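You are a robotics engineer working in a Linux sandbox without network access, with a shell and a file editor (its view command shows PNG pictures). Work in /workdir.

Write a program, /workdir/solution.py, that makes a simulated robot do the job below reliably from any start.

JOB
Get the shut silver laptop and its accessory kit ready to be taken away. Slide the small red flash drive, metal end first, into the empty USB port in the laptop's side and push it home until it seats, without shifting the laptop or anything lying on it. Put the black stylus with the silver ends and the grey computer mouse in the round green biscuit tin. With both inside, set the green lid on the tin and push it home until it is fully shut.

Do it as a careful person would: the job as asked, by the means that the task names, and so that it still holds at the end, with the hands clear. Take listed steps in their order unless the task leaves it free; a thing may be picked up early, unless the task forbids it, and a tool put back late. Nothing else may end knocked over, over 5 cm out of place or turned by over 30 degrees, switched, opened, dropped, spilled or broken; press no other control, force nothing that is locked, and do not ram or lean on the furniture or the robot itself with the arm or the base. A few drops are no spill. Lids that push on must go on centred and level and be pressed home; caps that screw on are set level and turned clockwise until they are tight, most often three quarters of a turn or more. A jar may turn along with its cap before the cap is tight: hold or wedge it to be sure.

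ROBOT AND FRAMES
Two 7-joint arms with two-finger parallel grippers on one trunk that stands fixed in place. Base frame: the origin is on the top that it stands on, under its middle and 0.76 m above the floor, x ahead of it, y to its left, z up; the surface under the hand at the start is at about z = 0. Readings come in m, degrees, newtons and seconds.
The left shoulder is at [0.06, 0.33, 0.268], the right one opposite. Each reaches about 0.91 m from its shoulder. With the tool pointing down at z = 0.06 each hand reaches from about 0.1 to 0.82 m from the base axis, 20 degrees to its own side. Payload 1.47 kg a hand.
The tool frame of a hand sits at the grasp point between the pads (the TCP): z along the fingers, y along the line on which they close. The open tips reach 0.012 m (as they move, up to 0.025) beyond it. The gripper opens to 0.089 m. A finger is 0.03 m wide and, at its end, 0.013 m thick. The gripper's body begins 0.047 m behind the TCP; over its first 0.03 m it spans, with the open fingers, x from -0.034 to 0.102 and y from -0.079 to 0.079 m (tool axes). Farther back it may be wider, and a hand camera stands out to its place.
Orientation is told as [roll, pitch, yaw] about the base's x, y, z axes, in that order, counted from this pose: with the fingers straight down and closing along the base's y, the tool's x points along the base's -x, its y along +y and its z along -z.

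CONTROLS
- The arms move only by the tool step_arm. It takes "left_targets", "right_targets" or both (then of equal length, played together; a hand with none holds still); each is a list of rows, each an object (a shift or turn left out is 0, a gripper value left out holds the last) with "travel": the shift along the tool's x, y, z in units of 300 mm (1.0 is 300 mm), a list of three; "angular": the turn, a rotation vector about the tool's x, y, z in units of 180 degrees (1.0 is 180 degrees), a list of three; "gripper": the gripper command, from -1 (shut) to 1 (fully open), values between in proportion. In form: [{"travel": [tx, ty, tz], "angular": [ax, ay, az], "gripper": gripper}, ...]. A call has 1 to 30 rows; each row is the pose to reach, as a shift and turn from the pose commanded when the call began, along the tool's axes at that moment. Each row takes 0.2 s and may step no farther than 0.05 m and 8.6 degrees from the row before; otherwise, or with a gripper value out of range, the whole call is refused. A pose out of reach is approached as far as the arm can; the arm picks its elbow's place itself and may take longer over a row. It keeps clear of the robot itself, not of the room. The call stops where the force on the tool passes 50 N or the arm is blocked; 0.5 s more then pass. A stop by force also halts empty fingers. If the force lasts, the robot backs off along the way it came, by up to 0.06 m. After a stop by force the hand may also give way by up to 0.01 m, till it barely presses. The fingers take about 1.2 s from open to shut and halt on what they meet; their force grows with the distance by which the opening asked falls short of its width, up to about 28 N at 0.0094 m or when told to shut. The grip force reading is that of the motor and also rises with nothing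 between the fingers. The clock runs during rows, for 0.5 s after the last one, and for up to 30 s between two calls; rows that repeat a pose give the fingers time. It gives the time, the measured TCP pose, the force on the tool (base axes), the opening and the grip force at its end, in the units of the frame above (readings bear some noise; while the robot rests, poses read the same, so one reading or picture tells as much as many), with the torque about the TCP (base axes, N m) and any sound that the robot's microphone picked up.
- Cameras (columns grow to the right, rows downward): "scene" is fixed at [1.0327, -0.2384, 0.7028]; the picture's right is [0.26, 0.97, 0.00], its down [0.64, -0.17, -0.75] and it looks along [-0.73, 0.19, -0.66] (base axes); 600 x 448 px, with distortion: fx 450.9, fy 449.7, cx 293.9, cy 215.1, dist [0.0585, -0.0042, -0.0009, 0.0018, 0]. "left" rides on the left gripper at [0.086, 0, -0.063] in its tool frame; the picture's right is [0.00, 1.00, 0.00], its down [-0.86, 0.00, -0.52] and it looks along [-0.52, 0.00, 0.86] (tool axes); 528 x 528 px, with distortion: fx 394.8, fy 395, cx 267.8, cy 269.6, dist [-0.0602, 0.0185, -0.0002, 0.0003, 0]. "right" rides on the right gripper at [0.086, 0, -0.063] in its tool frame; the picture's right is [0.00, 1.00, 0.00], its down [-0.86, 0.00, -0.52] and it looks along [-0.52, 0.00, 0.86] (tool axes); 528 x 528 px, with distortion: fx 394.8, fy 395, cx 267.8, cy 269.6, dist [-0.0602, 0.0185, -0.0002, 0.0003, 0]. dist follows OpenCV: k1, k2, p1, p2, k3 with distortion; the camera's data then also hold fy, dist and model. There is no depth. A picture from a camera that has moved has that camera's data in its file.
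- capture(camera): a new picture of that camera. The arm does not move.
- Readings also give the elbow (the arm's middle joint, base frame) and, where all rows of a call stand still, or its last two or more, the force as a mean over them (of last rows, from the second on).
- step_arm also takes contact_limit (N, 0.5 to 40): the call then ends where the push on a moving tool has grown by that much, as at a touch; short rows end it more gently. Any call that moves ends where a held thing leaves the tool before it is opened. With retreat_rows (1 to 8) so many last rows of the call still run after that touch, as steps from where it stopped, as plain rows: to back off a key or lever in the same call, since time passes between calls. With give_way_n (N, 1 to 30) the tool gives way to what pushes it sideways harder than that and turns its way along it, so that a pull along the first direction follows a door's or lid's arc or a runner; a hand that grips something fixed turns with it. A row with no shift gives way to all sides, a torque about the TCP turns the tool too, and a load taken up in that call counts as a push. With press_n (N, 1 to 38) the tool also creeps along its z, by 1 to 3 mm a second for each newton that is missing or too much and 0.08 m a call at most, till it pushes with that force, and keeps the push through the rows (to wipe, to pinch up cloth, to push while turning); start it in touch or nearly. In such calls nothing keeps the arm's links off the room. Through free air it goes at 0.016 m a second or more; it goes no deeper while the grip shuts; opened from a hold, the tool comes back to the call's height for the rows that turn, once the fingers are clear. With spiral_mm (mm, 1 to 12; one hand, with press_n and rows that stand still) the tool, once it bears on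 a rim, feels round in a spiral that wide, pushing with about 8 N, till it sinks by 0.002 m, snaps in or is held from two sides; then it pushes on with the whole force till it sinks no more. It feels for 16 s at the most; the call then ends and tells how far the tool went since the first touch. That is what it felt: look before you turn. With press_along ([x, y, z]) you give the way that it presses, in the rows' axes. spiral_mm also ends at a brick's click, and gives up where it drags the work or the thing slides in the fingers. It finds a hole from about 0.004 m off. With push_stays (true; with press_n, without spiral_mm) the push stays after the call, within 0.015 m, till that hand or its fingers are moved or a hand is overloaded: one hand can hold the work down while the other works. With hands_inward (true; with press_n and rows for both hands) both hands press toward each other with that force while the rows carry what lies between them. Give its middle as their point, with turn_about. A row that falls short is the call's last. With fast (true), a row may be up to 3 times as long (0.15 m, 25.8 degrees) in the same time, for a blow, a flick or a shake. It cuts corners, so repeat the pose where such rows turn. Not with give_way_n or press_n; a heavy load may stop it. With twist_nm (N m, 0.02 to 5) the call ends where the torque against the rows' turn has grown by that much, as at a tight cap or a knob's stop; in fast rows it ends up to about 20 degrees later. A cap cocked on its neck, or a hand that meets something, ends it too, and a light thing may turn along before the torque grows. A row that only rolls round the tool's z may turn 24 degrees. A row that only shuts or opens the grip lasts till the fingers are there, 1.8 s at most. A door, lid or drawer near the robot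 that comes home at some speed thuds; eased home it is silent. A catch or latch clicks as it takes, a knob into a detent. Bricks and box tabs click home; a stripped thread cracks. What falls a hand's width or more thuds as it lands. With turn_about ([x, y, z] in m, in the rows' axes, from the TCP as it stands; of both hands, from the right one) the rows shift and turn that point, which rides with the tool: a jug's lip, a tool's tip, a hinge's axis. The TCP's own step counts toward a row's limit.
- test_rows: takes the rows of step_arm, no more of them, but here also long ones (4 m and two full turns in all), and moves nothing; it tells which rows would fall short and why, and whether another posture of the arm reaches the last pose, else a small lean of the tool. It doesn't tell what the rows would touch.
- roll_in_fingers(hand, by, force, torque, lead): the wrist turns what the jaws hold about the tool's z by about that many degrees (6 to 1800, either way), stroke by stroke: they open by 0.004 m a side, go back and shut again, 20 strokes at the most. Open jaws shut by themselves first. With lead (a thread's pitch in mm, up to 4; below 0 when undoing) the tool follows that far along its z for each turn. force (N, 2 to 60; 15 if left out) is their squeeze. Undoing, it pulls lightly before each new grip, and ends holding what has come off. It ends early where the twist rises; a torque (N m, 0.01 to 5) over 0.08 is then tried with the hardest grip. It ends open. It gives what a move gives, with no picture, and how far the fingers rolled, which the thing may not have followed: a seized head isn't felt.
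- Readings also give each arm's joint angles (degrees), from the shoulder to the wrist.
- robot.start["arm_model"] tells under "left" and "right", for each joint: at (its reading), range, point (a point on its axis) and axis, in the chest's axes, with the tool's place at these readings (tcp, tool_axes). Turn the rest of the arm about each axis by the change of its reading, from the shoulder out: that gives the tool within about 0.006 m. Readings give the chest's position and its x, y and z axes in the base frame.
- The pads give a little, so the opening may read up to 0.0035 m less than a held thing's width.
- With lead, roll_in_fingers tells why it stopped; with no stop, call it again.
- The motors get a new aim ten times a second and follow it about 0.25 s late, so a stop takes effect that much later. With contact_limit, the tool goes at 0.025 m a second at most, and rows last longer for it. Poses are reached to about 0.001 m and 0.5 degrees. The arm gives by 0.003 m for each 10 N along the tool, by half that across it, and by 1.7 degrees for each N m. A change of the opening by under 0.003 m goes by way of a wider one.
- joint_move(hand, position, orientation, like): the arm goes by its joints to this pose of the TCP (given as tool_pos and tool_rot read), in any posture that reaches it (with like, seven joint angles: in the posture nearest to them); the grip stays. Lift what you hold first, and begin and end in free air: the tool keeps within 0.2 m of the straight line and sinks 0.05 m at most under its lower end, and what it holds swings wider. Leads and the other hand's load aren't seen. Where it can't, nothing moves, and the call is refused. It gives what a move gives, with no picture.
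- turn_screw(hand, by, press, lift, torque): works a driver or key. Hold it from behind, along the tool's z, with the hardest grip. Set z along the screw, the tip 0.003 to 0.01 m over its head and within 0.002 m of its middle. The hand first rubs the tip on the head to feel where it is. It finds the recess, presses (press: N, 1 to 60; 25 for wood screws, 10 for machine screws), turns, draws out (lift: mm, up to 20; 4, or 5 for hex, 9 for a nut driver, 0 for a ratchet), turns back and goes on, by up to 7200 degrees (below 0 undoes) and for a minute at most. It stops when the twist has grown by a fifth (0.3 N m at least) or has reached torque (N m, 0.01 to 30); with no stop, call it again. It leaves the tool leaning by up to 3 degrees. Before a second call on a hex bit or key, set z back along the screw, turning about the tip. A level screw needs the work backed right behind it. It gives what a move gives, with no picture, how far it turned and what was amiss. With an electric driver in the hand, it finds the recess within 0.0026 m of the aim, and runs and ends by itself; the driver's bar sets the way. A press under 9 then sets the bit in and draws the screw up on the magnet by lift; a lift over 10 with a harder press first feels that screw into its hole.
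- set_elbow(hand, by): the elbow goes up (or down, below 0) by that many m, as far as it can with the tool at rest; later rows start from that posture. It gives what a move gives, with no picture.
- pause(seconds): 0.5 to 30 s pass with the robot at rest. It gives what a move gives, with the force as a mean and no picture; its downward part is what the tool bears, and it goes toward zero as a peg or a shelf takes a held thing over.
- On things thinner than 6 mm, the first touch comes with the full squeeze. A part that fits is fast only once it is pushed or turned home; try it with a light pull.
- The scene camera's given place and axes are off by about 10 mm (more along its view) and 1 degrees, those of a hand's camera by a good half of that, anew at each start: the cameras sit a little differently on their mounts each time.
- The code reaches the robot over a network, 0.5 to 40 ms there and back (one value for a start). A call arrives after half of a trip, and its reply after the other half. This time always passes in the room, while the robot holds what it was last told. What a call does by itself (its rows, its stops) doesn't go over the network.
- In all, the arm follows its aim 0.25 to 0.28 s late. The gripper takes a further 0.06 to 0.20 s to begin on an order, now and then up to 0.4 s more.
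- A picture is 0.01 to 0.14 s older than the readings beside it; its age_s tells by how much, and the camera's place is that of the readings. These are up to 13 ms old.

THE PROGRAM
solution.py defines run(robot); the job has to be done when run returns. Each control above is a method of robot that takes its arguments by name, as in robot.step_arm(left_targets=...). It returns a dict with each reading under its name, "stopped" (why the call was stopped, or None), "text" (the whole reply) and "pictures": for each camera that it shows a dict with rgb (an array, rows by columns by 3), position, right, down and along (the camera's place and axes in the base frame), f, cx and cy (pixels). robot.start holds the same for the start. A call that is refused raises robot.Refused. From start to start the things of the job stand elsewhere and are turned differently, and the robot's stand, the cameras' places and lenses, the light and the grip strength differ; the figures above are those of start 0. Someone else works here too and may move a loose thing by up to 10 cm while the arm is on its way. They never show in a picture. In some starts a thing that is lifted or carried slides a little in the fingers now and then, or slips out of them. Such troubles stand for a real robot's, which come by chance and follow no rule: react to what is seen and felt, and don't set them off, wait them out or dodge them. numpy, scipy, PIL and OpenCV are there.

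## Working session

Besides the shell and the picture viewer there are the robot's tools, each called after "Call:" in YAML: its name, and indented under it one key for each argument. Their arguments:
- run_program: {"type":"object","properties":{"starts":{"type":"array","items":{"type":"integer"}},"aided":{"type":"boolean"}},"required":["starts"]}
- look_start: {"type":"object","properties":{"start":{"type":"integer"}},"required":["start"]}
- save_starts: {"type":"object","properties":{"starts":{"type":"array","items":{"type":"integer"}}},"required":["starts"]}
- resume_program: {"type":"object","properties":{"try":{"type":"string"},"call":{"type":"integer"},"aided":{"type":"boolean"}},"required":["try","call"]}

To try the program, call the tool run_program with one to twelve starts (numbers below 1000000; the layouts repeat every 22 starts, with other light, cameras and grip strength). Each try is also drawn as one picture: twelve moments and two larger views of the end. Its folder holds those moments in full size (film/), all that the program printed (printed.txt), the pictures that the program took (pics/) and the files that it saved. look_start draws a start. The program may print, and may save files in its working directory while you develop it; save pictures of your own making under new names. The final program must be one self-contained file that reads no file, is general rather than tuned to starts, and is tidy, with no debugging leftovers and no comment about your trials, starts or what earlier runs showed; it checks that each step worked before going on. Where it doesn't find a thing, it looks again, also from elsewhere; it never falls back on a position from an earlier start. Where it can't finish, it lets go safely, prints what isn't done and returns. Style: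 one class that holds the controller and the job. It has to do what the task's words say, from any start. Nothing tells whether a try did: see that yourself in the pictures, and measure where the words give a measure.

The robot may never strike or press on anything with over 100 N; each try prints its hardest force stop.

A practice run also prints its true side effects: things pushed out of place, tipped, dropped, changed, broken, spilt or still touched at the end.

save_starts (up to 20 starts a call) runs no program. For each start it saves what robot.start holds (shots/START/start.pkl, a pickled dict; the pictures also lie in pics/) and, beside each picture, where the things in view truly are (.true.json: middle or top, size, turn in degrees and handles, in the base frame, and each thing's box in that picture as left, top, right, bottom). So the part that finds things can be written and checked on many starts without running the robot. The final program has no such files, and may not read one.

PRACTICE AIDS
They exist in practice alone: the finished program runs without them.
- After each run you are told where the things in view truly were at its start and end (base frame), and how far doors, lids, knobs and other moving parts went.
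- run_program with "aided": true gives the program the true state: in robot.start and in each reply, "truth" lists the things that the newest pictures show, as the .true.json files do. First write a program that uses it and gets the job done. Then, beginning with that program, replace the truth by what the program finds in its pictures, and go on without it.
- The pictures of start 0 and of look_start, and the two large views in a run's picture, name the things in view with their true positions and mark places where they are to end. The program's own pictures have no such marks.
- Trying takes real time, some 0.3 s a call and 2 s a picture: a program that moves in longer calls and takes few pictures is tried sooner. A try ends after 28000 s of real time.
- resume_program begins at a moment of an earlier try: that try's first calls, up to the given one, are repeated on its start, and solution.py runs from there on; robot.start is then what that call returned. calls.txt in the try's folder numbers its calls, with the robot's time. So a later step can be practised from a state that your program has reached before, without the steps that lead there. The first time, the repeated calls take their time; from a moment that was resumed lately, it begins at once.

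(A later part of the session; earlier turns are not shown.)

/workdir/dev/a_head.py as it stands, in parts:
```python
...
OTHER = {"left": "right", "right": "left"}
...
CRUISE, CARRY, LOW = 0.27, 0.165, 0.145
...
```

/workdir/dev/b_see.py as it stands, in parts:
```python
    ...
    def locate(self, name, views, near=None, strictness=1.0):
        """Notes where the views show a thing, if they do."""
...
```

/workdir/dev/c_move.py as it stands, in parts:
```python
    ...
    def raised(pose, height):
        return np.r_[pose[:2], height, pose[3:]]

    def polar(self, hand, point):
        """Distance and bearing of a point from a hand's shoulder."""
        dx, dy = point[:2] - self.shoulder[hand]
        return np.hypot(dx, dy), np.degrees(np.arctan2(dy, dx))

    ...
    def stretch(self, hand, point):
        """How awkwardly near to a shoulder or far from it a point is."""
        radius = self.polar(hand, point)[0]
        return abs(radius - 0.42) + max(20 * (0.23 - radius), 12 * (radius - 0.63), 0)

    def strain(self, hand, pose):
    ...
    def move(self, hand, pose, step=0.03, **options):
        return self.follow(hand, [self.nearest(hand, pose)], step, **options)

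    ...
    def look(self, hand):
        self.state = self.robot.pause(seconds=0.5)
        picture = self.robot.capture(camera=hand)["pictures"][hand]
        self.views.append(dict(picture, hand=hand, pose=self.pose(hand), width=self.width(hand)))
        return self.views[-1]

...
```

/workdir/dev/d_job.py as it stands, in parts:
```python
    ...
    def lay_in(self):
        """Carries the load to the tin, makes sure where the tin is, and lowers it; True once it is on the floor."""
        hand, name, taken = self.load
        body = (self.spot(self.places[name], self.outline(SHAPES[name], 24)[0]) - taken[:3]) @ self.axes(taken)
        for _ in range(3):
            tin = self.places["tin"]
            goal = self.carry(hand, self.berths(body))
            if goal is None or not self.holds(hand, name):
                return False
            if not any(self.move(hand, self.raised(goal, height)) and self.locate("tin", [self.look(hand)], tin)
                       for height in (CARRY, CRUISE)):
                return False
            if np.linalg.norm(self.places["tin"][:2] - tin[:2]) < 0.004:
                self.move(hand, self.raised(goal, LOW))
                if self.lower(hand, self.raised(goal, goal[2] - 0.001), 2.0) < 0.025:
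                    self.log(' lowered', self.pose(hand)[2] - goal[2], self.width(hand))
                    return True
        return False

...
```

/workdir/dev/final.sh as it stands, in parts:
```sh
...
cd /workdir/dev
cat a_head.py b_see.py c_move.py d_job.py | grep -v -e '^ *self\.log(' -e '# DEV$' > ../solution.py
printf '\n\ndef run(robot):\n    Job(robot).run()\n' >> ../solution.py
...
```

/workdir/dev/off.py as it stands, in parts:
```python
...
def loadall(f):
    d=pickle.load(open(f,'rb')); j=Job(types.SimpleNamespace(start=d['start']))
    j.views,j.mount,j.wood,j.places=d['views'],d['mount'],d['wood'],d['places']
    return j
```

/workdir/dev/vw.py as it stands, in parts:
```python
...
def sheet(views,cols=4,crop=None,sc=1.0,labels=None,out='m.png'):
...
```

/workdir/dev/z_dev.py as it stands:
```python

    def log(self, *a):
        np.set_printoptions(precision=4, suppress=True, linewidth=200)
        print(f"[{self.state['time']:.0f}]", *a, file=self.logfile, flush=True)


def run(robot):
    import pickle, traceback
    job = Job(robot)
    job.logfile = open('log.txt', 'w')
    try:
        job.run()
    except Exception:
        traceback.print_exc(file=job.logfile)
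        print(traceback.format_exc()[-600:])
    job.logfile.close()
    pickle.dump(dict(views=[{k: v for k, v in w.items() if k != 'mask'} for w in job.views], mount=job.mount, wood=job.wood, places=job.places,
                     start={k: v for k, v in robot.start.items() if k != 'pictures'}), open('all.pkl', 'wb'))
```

```bash
cd /workdir; ls runs | tail -14; cat runs/028_start125/log.txt | tail -32; tail -30 runs/028_start125/calls.txt | cut -c1-200
```

```text
026_start105
027_start105
028_start110
028_start112
028_start114
028_start117
028_start119
028_start120
028_start121
028_start122
028_start124
028_start125
028_start127
028_start131
[296]   stop right [   0.1848    0.027     0.0331 -112.2     -11.5       0.    ] stopped in row 5 (right hand): the force on the tool changed by as much as was asked; the  None
[296]  lowered 0.0025398116938339446 0.0595
[306]   locate tin True [0.1934 0.0459 0.    ] 0.90/0.96 0.90/0.96
[306] in tin mouse 0.87 [-0.011 -0.032 68.   ]
[313]   locate lid True [ 0.2292  0.2598 -0.    ] 0.86/1.00 0.86/1.00
[350] approach lid left (0, 150, -12, 0) (np.float64(0.3), np.float64(0.0), np.float64(0.046), 0) [ 24. -49.   0. 147.  -1.  94.  -6.]
[352]   locate lid True [0.2309 0.2588 0.    ] 0.76/1.00 0.76/1.00
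[352]  descend lid shift [ 1.6109 -0.9088  0.      0.      0.      0.    ]
[360]  closed lid 0.021 [  0.2337   0.2583   0.0471 150.2    -12.2     -0.    ]
[360] draw clear [ 0.0087 -0.0036]
[362]   stop left [  0.2373   0.2567   0.0587 150.2    -11.8      0.1   ] stopped in row 1 (left hand): the force on the tool changed by as much as was asked; the c None
[363]   stop left [  0.2357   0.2572   0.0825 150.1    -11.8      0.1   ] stopped in row 3 (left hand): the held thing left the tool; the commanded pose is now the  None
[363] set down lid False 0.0
[377]   locate tin True [ 0.1932  0.0459 -0.    ] 0.90/0.96 0.90/0.96
[382]   locate lid True [0.2305 0.2601 0.    ] 0.86/1.00 0.86/1.00
[415]   stop right [  0.2448   0.239    0.2704 -89.8     12.       0.    ] stopped in row 4 (left hand): the arm was blocked (arm near the other arm); the commanded  None
[432] approach lid left (0, 150, -12, 0) (np.float64(0.3), np.float64(0.0), np.float64(0.047), 0) [ 23. -49.   1. 147.  -1.  94.  -7.]
[434]   locate lid True [ 0.2316  0.2591 -0.    ] 0.76/1.00 0.76/1.00
[434]  descend lid shift [ 1.0245 -0.9553  0.      0.      0.      0.    ]
[442]  closed lid 0.0214 [  0.2351   0.2578   0.0481 150.3    -11.7      0.2   ]
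[442] draw clear [ 0.0082 -0.0034]
[452] lid lowered [ 0.0014 -0.0011  0.0063  0.1     0.      0.3   ] False
[454]  pressed [  0.1979   0.0422   0.1191 150.3    -11.8      0.4   ] snap  [[0.35, 6.69, 11.18]]
[454] lid pushed [ 0.0015 -0.0017  0.      0.     -0.1     0.2   ] True
[457]   stop left [  0.1973   0.0423   0.1147 150.2    -11.7      0.3   ] stopped in row 3 (left hand): the force on the tool changed by as much as was asked; the c None
[457] lid felt 0.00040104387638006944
[459]  pressed [  0.1969   0.0414   0.1137 150.3    -11.6      0.5   ] None  [[-4.53, 5.42, 15.13]]
[459] lid pressed -0.0005989561236199314
[474]   locate shut lid True [ 0.1923  0.045  -0.0001] 0.88/1.00 0.88/1.00
[474] review shut lid [-0.9104 -0.8942 -0.0001]
[478]   locate plugged drive True [ 0.6034 -0.0752 94.5429] 0.57/0.96 0.62/0.96
[478] review plugged drive [ 0.0802  0.0796 -0.4492]
343 431.7 s joint_move
344 431.7 s test_rows
345 433.3 s step_arm
346 434.3 s pause
347 434.3 s capture
348 438.6 s step_arm
349 440.2 s step_arm
350 441.9 s step_arm
351 442.6 s step_arm
352 443.6 s step_arm
353 443.6 s test_rows
354 446.7 s step_arm
355 447.4 s step_arm
356 450.0 s step_arm
357 451.5 s step_arm
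358 453.6 s step_arm
359 455.9 s step_arm
360 456.9 s step_arm
361 459.0 s step_arm
362 461.2 s step_arm
363 462.9 s step_arm
364 463.6 s step_arm
365 467.4 s joint_move
366 470.8 s joint_move
367 472.7 s step_arm
368 473.7 s pause
369 473.7 s capture
370 476.6 s joint_move
371 477.6 s pause
372 477.6 s capture
```

```bash
cd /workdir; cat runs/028_start131/log.txt | tail -50 | cut -c1-220
```

```text
[123]  closed drive 0.0151 [ 0.4655 -0.0218  0.0277  0.1     0.1    -0.4   ]
[137] at port: slide -0.47615742171210307 0.36023818444102484 [-0.0004 -0.0023 -0.001   0.0913 -0.1     0.1   ]
[137]   port score 1.4760265350341797 0.0008000000000000351 0.008800000000000006
[143]  pressed [ 0.6555  0.0621  0.0332 95.1     1.1    -0.1   ] snap it sank and bears again, or is held from two sides [[-0.21, -4.15, -0.6], [-0.0002, 0.0123, 0.0002]]
[143] depth 0.011490437780702741 [ 0.6517  0.0953 95.1087]
[153]   locate stylus True [ 0.3946 -0.1079 41.9676] 0.90/0.74 0.27/0.48 0.90/0.74
[164] approach stylus right (0, 180, 12, 0) (np.float64(0.0), np.float64(0.0), np.float64(0.106), 0) [ 11. -26.  19. 137.  13.  57. -20.]
[166]   locate stylus True [ 0.3945 -0.1082 41.9933] 0.93/0.91 0.93/0.91
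[166]  descend stylus shift [-0.148  -0.2588  0.      0.0257  0.      0.    ]
[174]   stop right [   0.3926   -0.1126    0.0277 -138.5      11.8       0.    ] stopped in row 7 (right hand): the force on the tool changed by as much as was asked; the  None
[176]   locate stylus True [ 0.3925 -0.1097 41.572 ] 0.79/0.93 0.79/0.93
[176]  descend stylus shift [-2.0038 -1.4524  0.     -0.4213  0.      0.    ]
[179]  closed stylus 0.0094 [   0.3927   -0.1126    0.0278 -138.5      11.8       0.    ]
[179] berth stylus 0.12 (np.float64(-0.6858570790173955), array([   0.2088,    0.1221,    0.0362, -108.5   ,   11.8   ,   12.    ]))
[186]   locate tin True [ 0.2345  0.104  -0.    ] 0.49/0.82 0.62/0.82
[193]  lowered 0.0008144343699873838 0.0094
[202]   locate tin True [ 0.2344  0.1042 -0.    ] 0.99/1.00 0.99/1.00
[202] in tin stylus 1.0 [-0.029  0.028 72.   ]
[212]   locate mouse True [  0.0357  -0.1443 105.8942] 0.96/0.89 0.96/0.89
[221] approach mouse left (0, 180, 12, 0) (np.float64(0.99), np.float64(5.1), np.float64(0.147), np.float64(0.014)) [  85.    9.    7.   97.    2.   85. -162.]
[224]   stop left [  0.0385  -0.1446   0.186  -73.8     12.3     -0.3   ] stopped in row 5 (left hand): the arm was blocked (arm near the other arm); the commanded  None
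[233]   locate mouse True [  0.0359  -0.1445 106.5372] 0.96/0.91 0.96/0.90
[241] approach mouse left (-0.012, 0, 12, 0) (np.float64(1.61), np.float64(7.7), np.float64(0.128), np.float64(0.02)) [109.  -7. -14. 120.  -7.  56.  25.]
[244]   locate mouse True [  0.0359  -0.1451 104.8527] 0.94/0.93 0.94/0.93
[244]  descend mouse shift [-0.2557 -0.6827  0.     -1.6845  0.      0.    ]
[253]   locate mouse True [  0.0362  -0.1419 102.9872] 0.70/0.83 0.70/0.84
[253]  descend mouse shift [-0.0469  3.2096  0.     -1.8655  0.      0.    ]
[255]  closed mouse 0.0637 [  0.0382  -0.1548   0.0278 104.6     12.1      0.    ]
[255] berth mouse 0.09 (np.float64(1.5581530318513017), array([  0.2414,   0.0919,   0.0318, 434.6   ,  12.1   ,   0.    ]))
[261]   locate tin True [ 0.2337  0.1027 -0.    ] 0.55/0.83 0.62/0.83
[269]   stop left [ 0.2416  0.0925  0.0336 74.4    12.1    -0.1   ] stopped in row 6 (left hand): the force on the tool changed by as much as was asked; the c None
[269]  lowered 0.001800000000000003 0.0637
[281]   locate tin True [0.2341 0.104  0.0001] 0.99/1.00 0.99/1.00
[281] in tin mouse 0.96 [ 0.008 -0.002 76.   ]
[286]   locate lid True [ 0.2804  0.411  -0.0001] 0.83/1.00 0.83/1.00
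[296] approach lid left (0, 210, 0, 0) (np.float64(0.0), np.float64(0.0), np.float64(0.129), 0) [-21. -50.   0. 150.   0.  80.   9.]
[298]   locate lid True [ 0.2808  0.4097 -0.    ] 0.78/0.98 0.78/0.98
[298]  descend lid shift [ 0.4145 -1.3069  0.      0.      0.      0.    ]
[306]  closed lid 0.0207 [   0.2805    0.4103    0.0444 -149.9       0.2      -0.2   ]
[316] lid lowered [-0.0003 -0.0011  0.0063  0.      0.      0.    ] False
[318]  pressed [   0.2344    0.1027    0.1153 -149.8       0.3      -0.2   ] snap  [[-1.11, 5.85, 11.08]]
[318] lid pushed [ 0.0004 -0.0014 -0.0001  0.1     0.1     0.    ] True
[321]   stop left [   0.234     0.1028    0.1129 -149.9       0.3      -0.2   ] stopped in row 2 (left hand): the force on the tool changed by as much as was asked; the c None
[321] lid felt 0.001094960411332585
[323]  pressed [   0.2342    0.1021    0.1124 -149.9       0.3       0.1   ] None  [[-1.36, 4.14, 14.93]]
[323] lid pressed 0.0005949604113325846
[335]   locate shut lid True [ 0.2342  0.1034 -0.    ] 0.86/1.00 0.86/1.00
[335] review shut lid [ 0.1844 -0.5916 -0.0001]
[346]   locate plugged drive True [ 0.6544  0.075  94.4729] 0.58/0.49 0.62/0.93
[346] review plugged drive [ 0.8875 -0.3393 -0.6357]
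```

```bash
cd /workdir; ls runs/028_start125 runs/028_start125/film; sed -n 285,345p runs/028_start125/calls.txt | cut -c1-200 | tr '\n' ';'
```

```text
runs/028_start125:
all.pkl
calls.txt
film
film.png
log.txt
pics
printed.txt
solution.py

runs/028_start125/film:
00_0s.png
01_22s.png
02_47s.png
03_93s.png
04_124s.png
05_156s.png
06_199s.png
07_235s.png
08_294s.png
09_347s.png
10_429s.png
11_478s.png
285 387.1 s test_rows;286 387.1 s test_rows;287 387.1 s test_rows;288 387.9 s step_arm;289 389.1 s joint_move;290 389.2 s test_rows;291 389.2 s test_rows;292 389.2 s test_rows;293 389.9 s step_arm;294 392.4 s joint_move;295 392.4 s test_rows;296 392.4 s test_rows;297 392.4 s test_rows;298 393.1 s step_arm;299 394.4 s joint_move;300 394.4 s test_rows;301 394.4 s test_rows;302 394.5 s test_rows;303 395.2 s step_arm;304 400.5 s joint_move;305 400.5 s test_rows;306 400.5 s test_rows;307 400.5 s test_rows;308 401.2 s step_arm;309 405.4 s joint_move;310 405.4 s test_rows;311 405.4 s test_rows;312 405.4 s test_rows;313 406.1 s step_arm;314 408.6 s joint_move;315 408.6 s test_rows;316 408.6 s test_rows;317 408.6 s test_rows;318 409.3 s step_arm;319 411.2 s joint_move;320 411.2 s test_rows;321 411.2 s test_rows;322 411.2 s test_rows;323 412.0 s step_arm;324 413.4 s joint_move;325 413.4 s test_rows;326 414.8 s step_arm;327 414.8 s test_rows;328 416.1 s step_arm;329 418.1 s joint_move;330 420.1 s joint_move;331 420.1 s test_rows;332 420.2 s test_rows;333 420.2 s test_rows;334 420.9 s step_arm;335 422.2 s joint_move;336 422.2 s test_rows;337 422.2 s test_rows;338 422.2 s test_rows;339 423.0 s step_arm;340 426.6 s joint_move;341 429.1 s step_arm;342 429.1 s test_rows;343 431.7 s joint_move;344 431.7 s test_rows;345 433.3 s step_arm;
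```

```bash
cd /workdir; grep -H "locate tin" runs/02[458]_*/log.txt | awk '{split($NF,a,"/"); if (a[2]<0.72 || $4=="False") print}' | cut -c1-160; cat dev/vw.py
```

```text
runs/024_start103/log.txt:[234]   locate tin True [0.1931 0.0464 0.0003] 0.46/0.64 0.62/0.64
runs/024_start93/log.txt:[233]   locate tin True [ 0.2987  0.0118 -0.0001] 0.43/0.70 0.62/0.70
runs/024_start98/log.txt:[297]   locate tin True [ 0.1795 -0.0015 -0.    ] 0.39/0.48 0.62/0.48
runs/025_start101/log.txt:[271]   locate tin True [0.3071 0.21   0.    ] 0.42/0.67 0.62/0.67
runs/025_start105/log.txt:[186]   locate tin True [0.1729 0.0072 0.    ] 0.45/0.69 0.62/0.69
runs/025_start107/log.txt:[227]   locate tin True [ 0.2253  0.0611 -0.    ] 0.42/0.66 0.62/0.66
runs/025_start108/log.txt:[228]   locate tin True [ 0.1623  0.024  -0.0001] 0.44/0.59 0.62/0.59
runs/025_start108/log.txt:[292]   locate tin True [0.1625 0.0238 0.0001] 0.53/0.68 0.62/0.68
runs/025_start109/log.txt:[347]   locate tin True [ 0.235   0.104  -0.0001] 0.42/0.65 0.62/0.65
runs/025_start89/log.txt:[216]   locate tin True [ 0.1904 -0.1244  0.    ] 0.42/0.67 0.62/0.67
runs/025_start89/log.txt:[277]   locate tin True [ 0.1894 -0.1239 -0.0002] 0.48/0.71 0.62/0.71
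runs/025_start92/log.txt:[264]   locate tin True [ 0.2086 -0.0088  0.    ] 0.43/0.50 0.62/0.50
runs/025_start95/log.txt:[300]   locate tin True [ 0.2415  0.0777 -0.0002] 0.44/0.70 0.62/0.70
runs/025_start97/log.txt:[189]   locate tin True [0.2041 0.0615 0.    ] 0.43/0.66 0.62/0.66
runs/025_start97/log.txt:[272]   locate tin False [0.204  0.0615 0.    ]
runs/028_start110/log.txt:[212]   locate tin True [ 0.293  -0.0833  0.0001] 0.42/0.70 0.62/0.70
runs/028_start110/log.txt:[265]   locate tin True [ 0.2941 -0.0824  0.0002] 0.44/0.71 0.62/0.71
runs/028_start112/log.txt:[267]   locate tin True [0.2808 0.083  0.    ] 0.48/0.45
runs/028_start112/log.txt:[277]   locate tin False [0.2808 0.083  0.    ]
runs/028_start112/log.txt:[280]   locate tin False [0.2808 0.083  0.    ]
runs/028_start112/log.txt:[352]   locate tin True [ 0.2803  0.083  -0.0002] 0.40/0.56 0.62/0.56
runs/028_start114/log.txt:[236]   locate tin True [ 0.2083 -0.0085 -0.0001] 0.50/0.62 0.62/0.62
runs/028_start119/log.txt:[270]   locate tin True [0.204  0.0618 0.0003] 0.45/0.69 0.62/0.69
runs/028_start119/log.txt:[378]   locate tin False [ 0.2041  0.0618 -0.0001]
runs/028_start120/log.txt:[228]   locate tin True [ 0.1799 -0.0018 -0.0001] 0.44/0.69 0.62/0.69
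runs/028_start122/log.txt:[190]   locate tin True [ 0.2075 -0.1528  0.    ] 0.45/0.69 0.62/0.69
runs/028_start122/log.txt:[331]   locate tin True [ 0.208  -0.1528 -0.0002] 0.62/0.57
runs/028_start124/log.txt:[188]   locate tin True [ 0.2305 -0.0294  0.0001] 0.45/0.67 0.62/0.67
runs/028_start124/log.txt:[252]   locate tin True [ 0.2306 -0.0295  0.    ] 0.47/0.71 0.62/0.71
runs/028_start125/log.txt:[225]   locate tin True [0.1936 0.0463 0.    ] 0.41/0.53 0.62/0.52
runs/028_start125/log.txt:[285]   locate tin False [ 0.193   0.0462 -0.    ]
import sys,cv2,numpy as np
from off import *
def sheet(views,cols=4,crop=None,sc=1.0,labels=None,out='m.png'):
    ims=[]
    for k,v in enumerate(views):
        im=v['rgb'][...,::-1].copy() if isinstance(v,dict) else v
        if crop: im=im[crop[1]:crop[3],crop[0]:crop[2]]
        im=cv2.resize(im,None,fx=sc,fy=sc,interpolation=cv2.INTER_AREA if sc<1 else cv2.INTER_CUBIC)
        cv2.putText(im,str(labels[k] if labels else k),(4,16),0,0.5,(0,255,255),1); ims.append(im)
    while len(ims)%cols: ims.append(np.zeros_like(ims[0]))
    cv2.imwrite(out,np.vstack([np.hstack(ims[i:i+cols]) for i in range(0,len(ims),cols)]))
```

```bash
cd /workdir/dev; cat off.py; cat > e12.py <<'EOF'
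from vw import *
ims=[];labs=[]
for d in ['028_start112','028_start119','028_start125','025_start97']:
    job=loadall('../runs/'+d)
    job=job[0] if isinstance(job,tuple) else job
    for k,v in enumerate(job.views):
        if 0.055<v['width']<0.068 and v['pose'][2]>0.15:
            ims.append(v);labs.append(f"{d[4:]} {k} z{v['pose'][2]:.2f}")
print(labs)
sheet(ims,4,sc=0.6,labels=labs)
EOF
python3 e12.py
```

```text
import pickle,glob,sys,re,time,types,numpy as np,cv2
np.set_printoptions(precision=2,suppress=True,linewidth=190)
sys.path.insert(0,'/workdir/dev')
src=''.join(open(f).read() for f in sorted(glob.glob('/workdir/dev/[a-h]_*.py')))
exec(compile(src,'sol','exec'))
Job.log=lambda self,*a: print(*a) if getattr(self,'verbose',0) else None
def load(f):
    d=pickle.load(open(f,'rb')); x,T=pickle.load(open(f.replace('survey','cal'),'rb'))
    j=Job(types.SimpleNamespace(start=d['start'])); j.views=d['views'][2:]
    j.mount=dict(zip(HANDS,x.reshape(2,6)))
    for h in HANDS:
        allp=np.concatenate([v['rgb'][::4,::4].reshape(-1,3) for v in j.views if v['hand']==h]); hsv=cv2.cvtColor(allp[None],cv2.COLOR_RGB2HSV)[0]
        j.wood[h]=np.median(allp[(hsv[:,1]>130)&(hsv[:,0]<25)&(hsv[:,2]>40)],0)+3
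    P={}
    for n,k,o in (('tin','biscuit tin',0),('lid','lid',0),('laptop','laptop',0),('mouse','computer mouse',90),('stylus','stylus',0),('drive','flash drive',90)):
        P[n]=np.r_[T[k]['centre'][:2],T[k]['yaw']+o]
    P['drive'][0]-=0.006
    return j,P
def loadall(f):
    d=pickle.load(open(f,'rb')); j=Job(types.SimpleNamespace(start=d['start']))
    j.views,j.mount,j.wood,j.places=d['views'],d['mount'],d['wood'],d['places']
    return jTraceback (most recent call last):
  File "/workdir/dev/e12.py", line 4, in <module>
    job=loadall('../runs/'+d)
  File "/workdir/dev/off.py", line 20, in loadall
    d=pickle.load(open(f,'rb')); j=Job(types.SimpleNamespace(start=d['start']))
                  ~~~~^^^^^^^^
IsADirectoryError: [Errno 21] Is a directory: '../runs/028_start112'
```

```bash
cd /workdir/dev; sed -i "s|'../runs/'+d)|'../runs/'+d+'/all.pkl')|" e12.py; python3 e12.py
```

```text
['start112 33 z0.17', 'start112 34 z0.17', 'start112 35 z0.27', 'start112 40 z0.17', 'start119 41 z0.16', 'start119 42 z0.27', 'start125 28 z0.16', 'start125 29 z0.27', 'start97 31 z0.16', 'start97 32 z0.27']
```

View /workdir/dev/m.png

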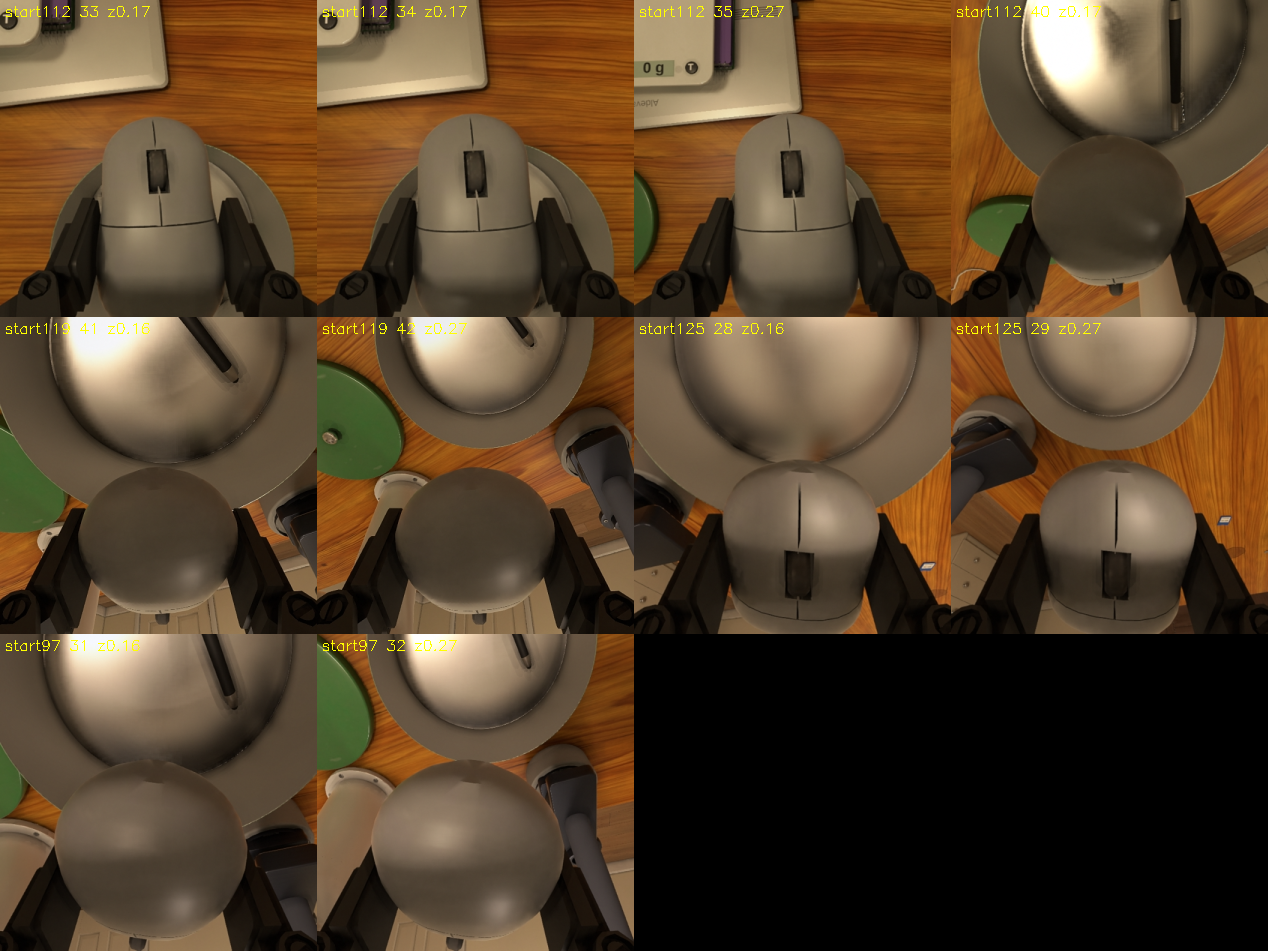

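```bash
cd /workdir; grep -H -A1 "left the tool" runs/0[12][0-9]_*/log.txt | grep -v '^--' | sed -e 's/stopped in row/row/' -e 's/; the commanded.*//' -e 's/runs\///' -e 's/\/log.txt//' | cut -c1-150 | paste - - | awk '{print}' | cut -c1-230
```

```text
017_start45:[398]   stop right [  0.1913  -0.5107   0.1638 -11.6     11.9      0.3   ] row 9 (right hand): the held thing left the tool	017_start45-[409]   locate tin True [ 0.1912 -0.1243 -0.0002] 0.99/1.00 0.62/1.00
017_start51:[397]  pressed [ 0.0006 -0.0016  0.0112  0.8    -0.4     2.    ] snap row 10 (left hand): the held thing left the tool; the comma [('left_	017_start51-[412]   locate tin False [0.2399 0.0777 0.    ]
018_start70:[285]   stop left [  0.1876   0.0335   0.145   61.3     13.     -11.8   ] row 1 (left hand): the held thing left the tool	018_start70-[285] berth stylus 1.0 (np.float64(0.27385850123322064), array([  0.1899,   0.0315, 
024_start103:[283]   stop left [ 0.089  -0.1354  0.165  82.8    11.4     0.    ] row 8 (left hand): the held thing left the tool	024_start103-[283] set down mouse False 0.0
024_start93:[289]   stop right [   0.3705   -0.18      0.1639 -156.1      12.4       0.4   ] row 7 (right hand): the held thing left the tool	024_start93-[289] set down mouse False 0.0243
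024_start93:[380]   stop left [   0.3179    0.2325    0.174  -179.9      -0.1       0.1   ] row 11 (left hand): the held thing left the tool	024_start93-[380] set down lid False 0.0
024_start94:[331]   stop left [   0.3189    0.4517    0.1752 -150.1       0.3       0.    ] row 10 (left hand): the held thing left the tool	024_start94-[331] set down lid False 0.0
024_start99:[243]   stop left [  0.1212  -0.1744   0.1652 164.7     12.3      0.    ] row 7 (left hand): the held thing left the tool	024_start99-[243] set down mouse False 0.0003
024_start99:[290]   stop left [   0.2181   -0.0529    0.1632 -162.1      12.1       0.    ] row 13 (left hand): the held thing left the tool	024_start99-[290] set down mouse False 0.0
025_start102:[298]   stop left [   0.3224    0.3504    0.1748 -149.9      -0.1       0.3   ] row 10 (left hand): the held thing left the tool	025_start102-[298] set down lid False 0.0
025_start102:[336]   stop left [   0.3175    0.3596    0.1755 -150.1      -0.1       0.1   ] row 10 (left hand): the held thing left the tool	025_start102-[336] set down lid False 0.0001
025_start95:[349]   stop left [   0.2317    0.3582    0.0712 -179.7     -12.        0.3   ] row 2 (left hand): the held thing left the tool	025_start95-[349] set down lid False 0.0002
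028_start114:[348]   stop left [   0.285     0.2944    0.1748 -179.8       0.5       0.    ] row 7 (left hand): the held thing left the tool	028_start114-[348] set down lid False 0.0
028_start117:[280]   stop left [  0.0209  -0.189    0.1594 157.4     24.9     -0.5   ] row 7 (left hand): the held thing left the tool	028_start117-[280] set down mouse False 0.0
028_start122:[272]   stop right [  0.0895  -0.4963   0.1641 -60.5     34.8      0.5   ] row 8 (right hand): the held thing left the tool	028_start122-[272] set down mouse False 0.0
028_start125:[363]   stop left [  0.2357   0.2572   0.0825 150.1    -11.8      0.1   ] row 3 (left hand): the held thing left the tool	028_start125-[363] set down lid False 0.0
```

```bash
cd /workdir; for d in 024_start93 024_start94 025_start102 028_start114 024_start99 028_start117 028_start122 024_start103; do echo == $d; grep -B3 -A5 "left the tool" runs/$d/log.txt | grep -e closed -e 'left the' -e 'locate' | sed -e 's/stopped in row/row/' -e 's/(left hand).*//' -e 's/(right hand).*//'| cut -c1-100; done
```

```text
== 024_start93
[287]  closed mouse 0.0627 [   0.372    -0.19      0.0275 -158.       12.        0.2   ]
[289]   stop right [   0.3705   -0.18      0.1639 -156.1      12.4       0.4   ] row 7 
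[298]   locate tin True [ 0.2986  0.0114 -0.    ] 0.99/1.00 0.62/1.00
[307]   locate mouse True [ 0.362  -0.1923 24.0014] 0.93/0.90 0.28/0.45 0.62/0.89
[370]   locate lid True [ 0.281   0.3105 -0.    ] 0.81/1.00 0.62/1.00
[378]  closed lid 0.0213 [   0.2818    0.3103    0.0453 -180.        0.       -0.2   ]
[380]   stop left [   0.3179    0.2325    0.174  -179.9      -0.1       0.1   ] row 11 
[391]   locate tin True [0.2986 0.0117 0.0001] 0.99/1.00 0.62/1.00
[395]   locate lid True [0.2816 0.3095 0.0001] 0.87/1.00
[406]   locate lid True [ 0.281   0.3107 -0.0001] 0.82/1.00 0.62/1.00
== 024_start94
[320]   locate lid True [ 0.28  0.51 -0.  ] 0.78/1.00 0.62/1.00
[328]  closed lid 0.0212 [   0.2822    0.512     0.0456 -150.1       0.4      -0.1   ]
[331]   stop left [   0.3189    0.4517    0.1752 -150.1       0.3       0.    ] row 10 
[340]   locate tin True [0.2784 0.1628 0.0002] 0.99/1.00 0.62/1.00
[352]   locate lid True [ 0.2834  0.5071 -0.    ] 0.90/1.00
[360]   locate lid True [0.284  0.5077 0.0001] 0.77/1.00 0.62/1.00
== 025_start102
[287]   locate lid True [ 0.2806  0.4104 -0.    ] 0.79/1.00 0.62/1.00
[295]  closed lid 0.0207 [   0.2813    0.412     0.0442 -150.        0.        0.    ]
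[298]   stop left [   0.3224    0.3504    0.1748 -149.9      -0.1       0.3   ] row 10 
[306]   locate tin True [ 0.2301 -0.0297 -0.    ] 0.98/1.00 0.62/1.00
[315]   locate lid True [ 0.2809  0.4111 -0.    ] 0.87/1.00
[326]   locate lid True [ 0.2812  0.4118 -0.0001] 0.78/1.00 0.62/1.00
[333]  closed lid 0.0207 [   0.2794    0.4099    0.0455 -150.2       0.        0.3   ]
[336]   stop left [   0.3175    0.3596    0.1755 -150.1      -0.1       0.1   ] row 10 
[344]   locate tin True [ 0.2299 -0.0299 -0.0001] 0.98/1.00 0.62/1.00
[354]   locate lid True [0.2777 0.4143 0.0001] 0.87/1.00
[365]   locate lid True [0.2781 0.4149 0.0001] 0.78/1.00 0.62/1.00
== 028_start114
[337]   locate lid True [0.2808 0.309  0.    ] 0.75/1.00 0.75/1.00
[346]  closed lid 0.0208 [   0.2796    0.3089    0.0439 -179.8       0.3       0.    ]
[348]   stop left [   0.285     0.2944    0.1748 -179.8       0.5       0.    ] row 7 
[356]   locate tin True [ 0.2085 -0.0086  0.    ] 0.98/1.00 0.98/1.00
[366]   locate lid True [0.2793 0.3045 0.    ] 0.82/1.00 0.82/1.00
[379]   locate lid True [0.2809 0.304  0.    ] 0.75/1.00 0.75/1.00
== 024_start99
[240]  closed mouse 0.0596 [  0.1129  -0.1778   0.0294 162.8     12.1     -0.1   ]
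[243]   stop left [  0.1212  -0.1744   0.1652 164.7     12.3      0.    ] row 7 
[256]   locate tin True [0.2575 0.1769 0.0001] 0.98/1.00 0.62/1.00
[268]   locate mouse True [  0.1086  -0.1718 164.2719] 0.94/0.88 0.62/0.88
[287]  closed mouse 0.0627 [  0.1057  -0.172    0.0292 161.8     12.3      0.1   ]
[290]   stop left [   0.2181   -0.0529    0.1632 -162.1      12.1       0.    ] row 13 
[302]   locate tin True [0.2574 0.1772 0.0001] 0.99/1.00 0.62/1.00
[316]   locate mouse True [  0.0928  -0.1025 167.7257] 0.95/0.84
== 028_start117
[275]  closed mouse 0.0613 [  0.0219  -0.1971   0.0281 157.4     24.7     -0.2   ]
[280]   stop left [  0.0209  -0.189    0.1594 157.4     24.9     -0.5   ] row 7 
[293]   locate tin True [ 0.2405  0.0777 -0.0001] 0.99/1.00 0.99/1.00
[308]   locate mouse True [  0.0329  -0.1977 151.6531] 0.93/0.90 0.93/0.91
== 028_start122
[266]  closed mouse 0.06 [  0.0639  -0.489    0.0291 -69.4     35.1      0.5   ]
[272]   stop right [  0.0895  -0.4963   0.1641 -60.5     34.8      0.5   ] row 8 
[284]   locate tin True [ 0.2089 -0.1517 -0.0002] 0.99/1.00 0.99/1.00
[296]   locate mouse True [  0.0552  -0.4784 111.1636] 0.94/0.91
== 024_start103
[281]  closed mouse 0.0602 [ 0.0733 -0.1524  0.0289 79.3    11.8    -0.2   ]
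[283]   stop left [ 0.089  -0.1354  0.165  82.8    11.4     0.    ] row 8 
[294]   locate tin True [0.1927 0.0465 0.    ] 0.89/1.00 0.62/1.00
[306]   locate mouse True [ 0.0641 -0.1687 84.0266] 0.94/0.88 0.37/0.46
```

```bash
cd /workdir/dev; mkdir -p old/v19; cp a_head.py b_see.py c_move.py d_job.py z_dev.py old/v19/; python3 - <<'EOF'
def sub(f,a,b):
    s=open(f).read(); assert s.count(a)==1,(f,a,s.count(a)); open(f,'w').write(s.replace(a,b))
sub('c_move.py','''        """How awkwardly near to a shoulder or far from it a point is."""
        radius = self.polar(hand, point)[0]
        return abs(radius - 0.42) + max(20 * (0.23 - radius), 12 * (radius - 0.63), 0)
''','''        """How awkward a point is for an arm: too near to its shoulder, too far from it, or beside the other arm."""
        radius, clearance = self.polar(hand, point)[0], self.polar(OTHER[hand], point)[0]
        return abs(radius - 0.42) + max(20 * (0.23 - radius), 12 * (radius - 0.63), 10 * (0.28 - clearance), 0)
''')
sub('d_job.py','''            if not any(self.move(hand, self.raised(goal, height)) and self.locate("tin", [self.look(hand)], tin)
                       for height in (CARRY, CRUISE)):
                return False
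''','''            lookouts = (self.raised(goal, CARRY), np.r_[goal[:2], CRUISE, goal[3], min(goal[4], 0), goal[5]])
            if not any(self.move(hand, pose) and self.locate("tin", [self.look(hand)], tin) for pose in lookouts):
                return False
''')
EOF
cat a_head.py b_see.py c_move.py d_job.py | grep -v -e '^ *self\.log(' -e '# DEV$' | awk 'length>120 {print length": "$0}'; cat e11.py | head -40
```

```text
125:     "mouse": Hold(0.084, 0.062, 0.0025, [0, 0.012, -0.012], [0, 180, 15, -15, 165, 195], [12, 0, 25, -12, 35], [0, 10, -10]),
124:                   "black": over(tint, 0.1, 0.1) * over(cool, 0.5, 0.1) * over(-cool, -1.05, 0.1) * over(-light, -0.75, 0.2)}
124:             score = cv2.filter2D(fill, -1, inner / inner.sum()) * (1 - cv2.filter2D(surround, -1, outer / outer.sum())) ** 2
126:             guesses.append((max([0.62] + [score for score, at in guesses if np.linalg.norm(at[:2] - near[:2]) < 0.02]), near))
124:         frame = [patch(0.001, 0.003, k * 0.007, 0) for k in (-1, 1)] + [patch(0.010, 0.001, 0, k * 0.0034) for k in (-1, 1)]
124:             part, poses = self.divide(self.pose(hand), [self.nearest(hand, poses[0])], 0.045, 8.0) + poses[1:24], poses[24:]
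127:             cost = (crowding / 12 + 500 * max(0.006 - room, 0) + 40 * self.intrusion(points) + 15 * abs(shift) + abs(roll) / 12
126:             return not self.holds(hand, name) or self.lower(hand, self.raised(self.pose(hand), taken[2] - 0.001), 2.0) < 0.006
122:         front = (self.spot(self.places[name], [SHAPES[name].length, 0, SHAPES[name].high]) - taken[:3]) @ self.axes(taken)
128:         for pitch, roll in product({taken[4], np.clip(taken[4], -13, 13)}, (0, 12, -12) if name == "stylus" else {taken[5], 0}):
132:             poses = [(cost, np.r_[tcp @ self.flat(yaw), yaw, pitch, roll]) for cost, tcp, pitch, roll in fits if cost < least + 0.6]
from off import *
def initial(d):
    j=loadall(d+'/all.pkl'); j.views=j.views[:14]; P={}
    for l in open(d+'/log.txt'):
        m=re.search(r'locate (\w+) True \[(.*?)\]',l)
        if m: P.setdefault(m[1],np.array(m[2].split(),float))
    j.places=P
    return j
if __name__=='__main__':
  seen=set()
  for d in sorted(glob.glob('../runs/02[45]_*'))+sorted(glob.glob('../runs/018_*')):
    k=int(d.split('start')[1])%22
    if k in seen: continue
    seen.add(k); j=initial(d)
    for n in ('mouse','stylus'):
        g=j.grasps(n,j.places['tin'],[])
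        if n=='stylus' and np.hypot(*(j.places[n][:2]-[.06,-.33]))>.25: continue
        f=lambda h,s: f"{h[0]}{s} {tuple(float(x) for x in j.why[s])} st{j.strain(h,j.grasp(n,s)):.1f}".replace(', ',',')
        print(k,n[:3],j.places[n],' | '.join(f(*x) for x in g[:2]))
```

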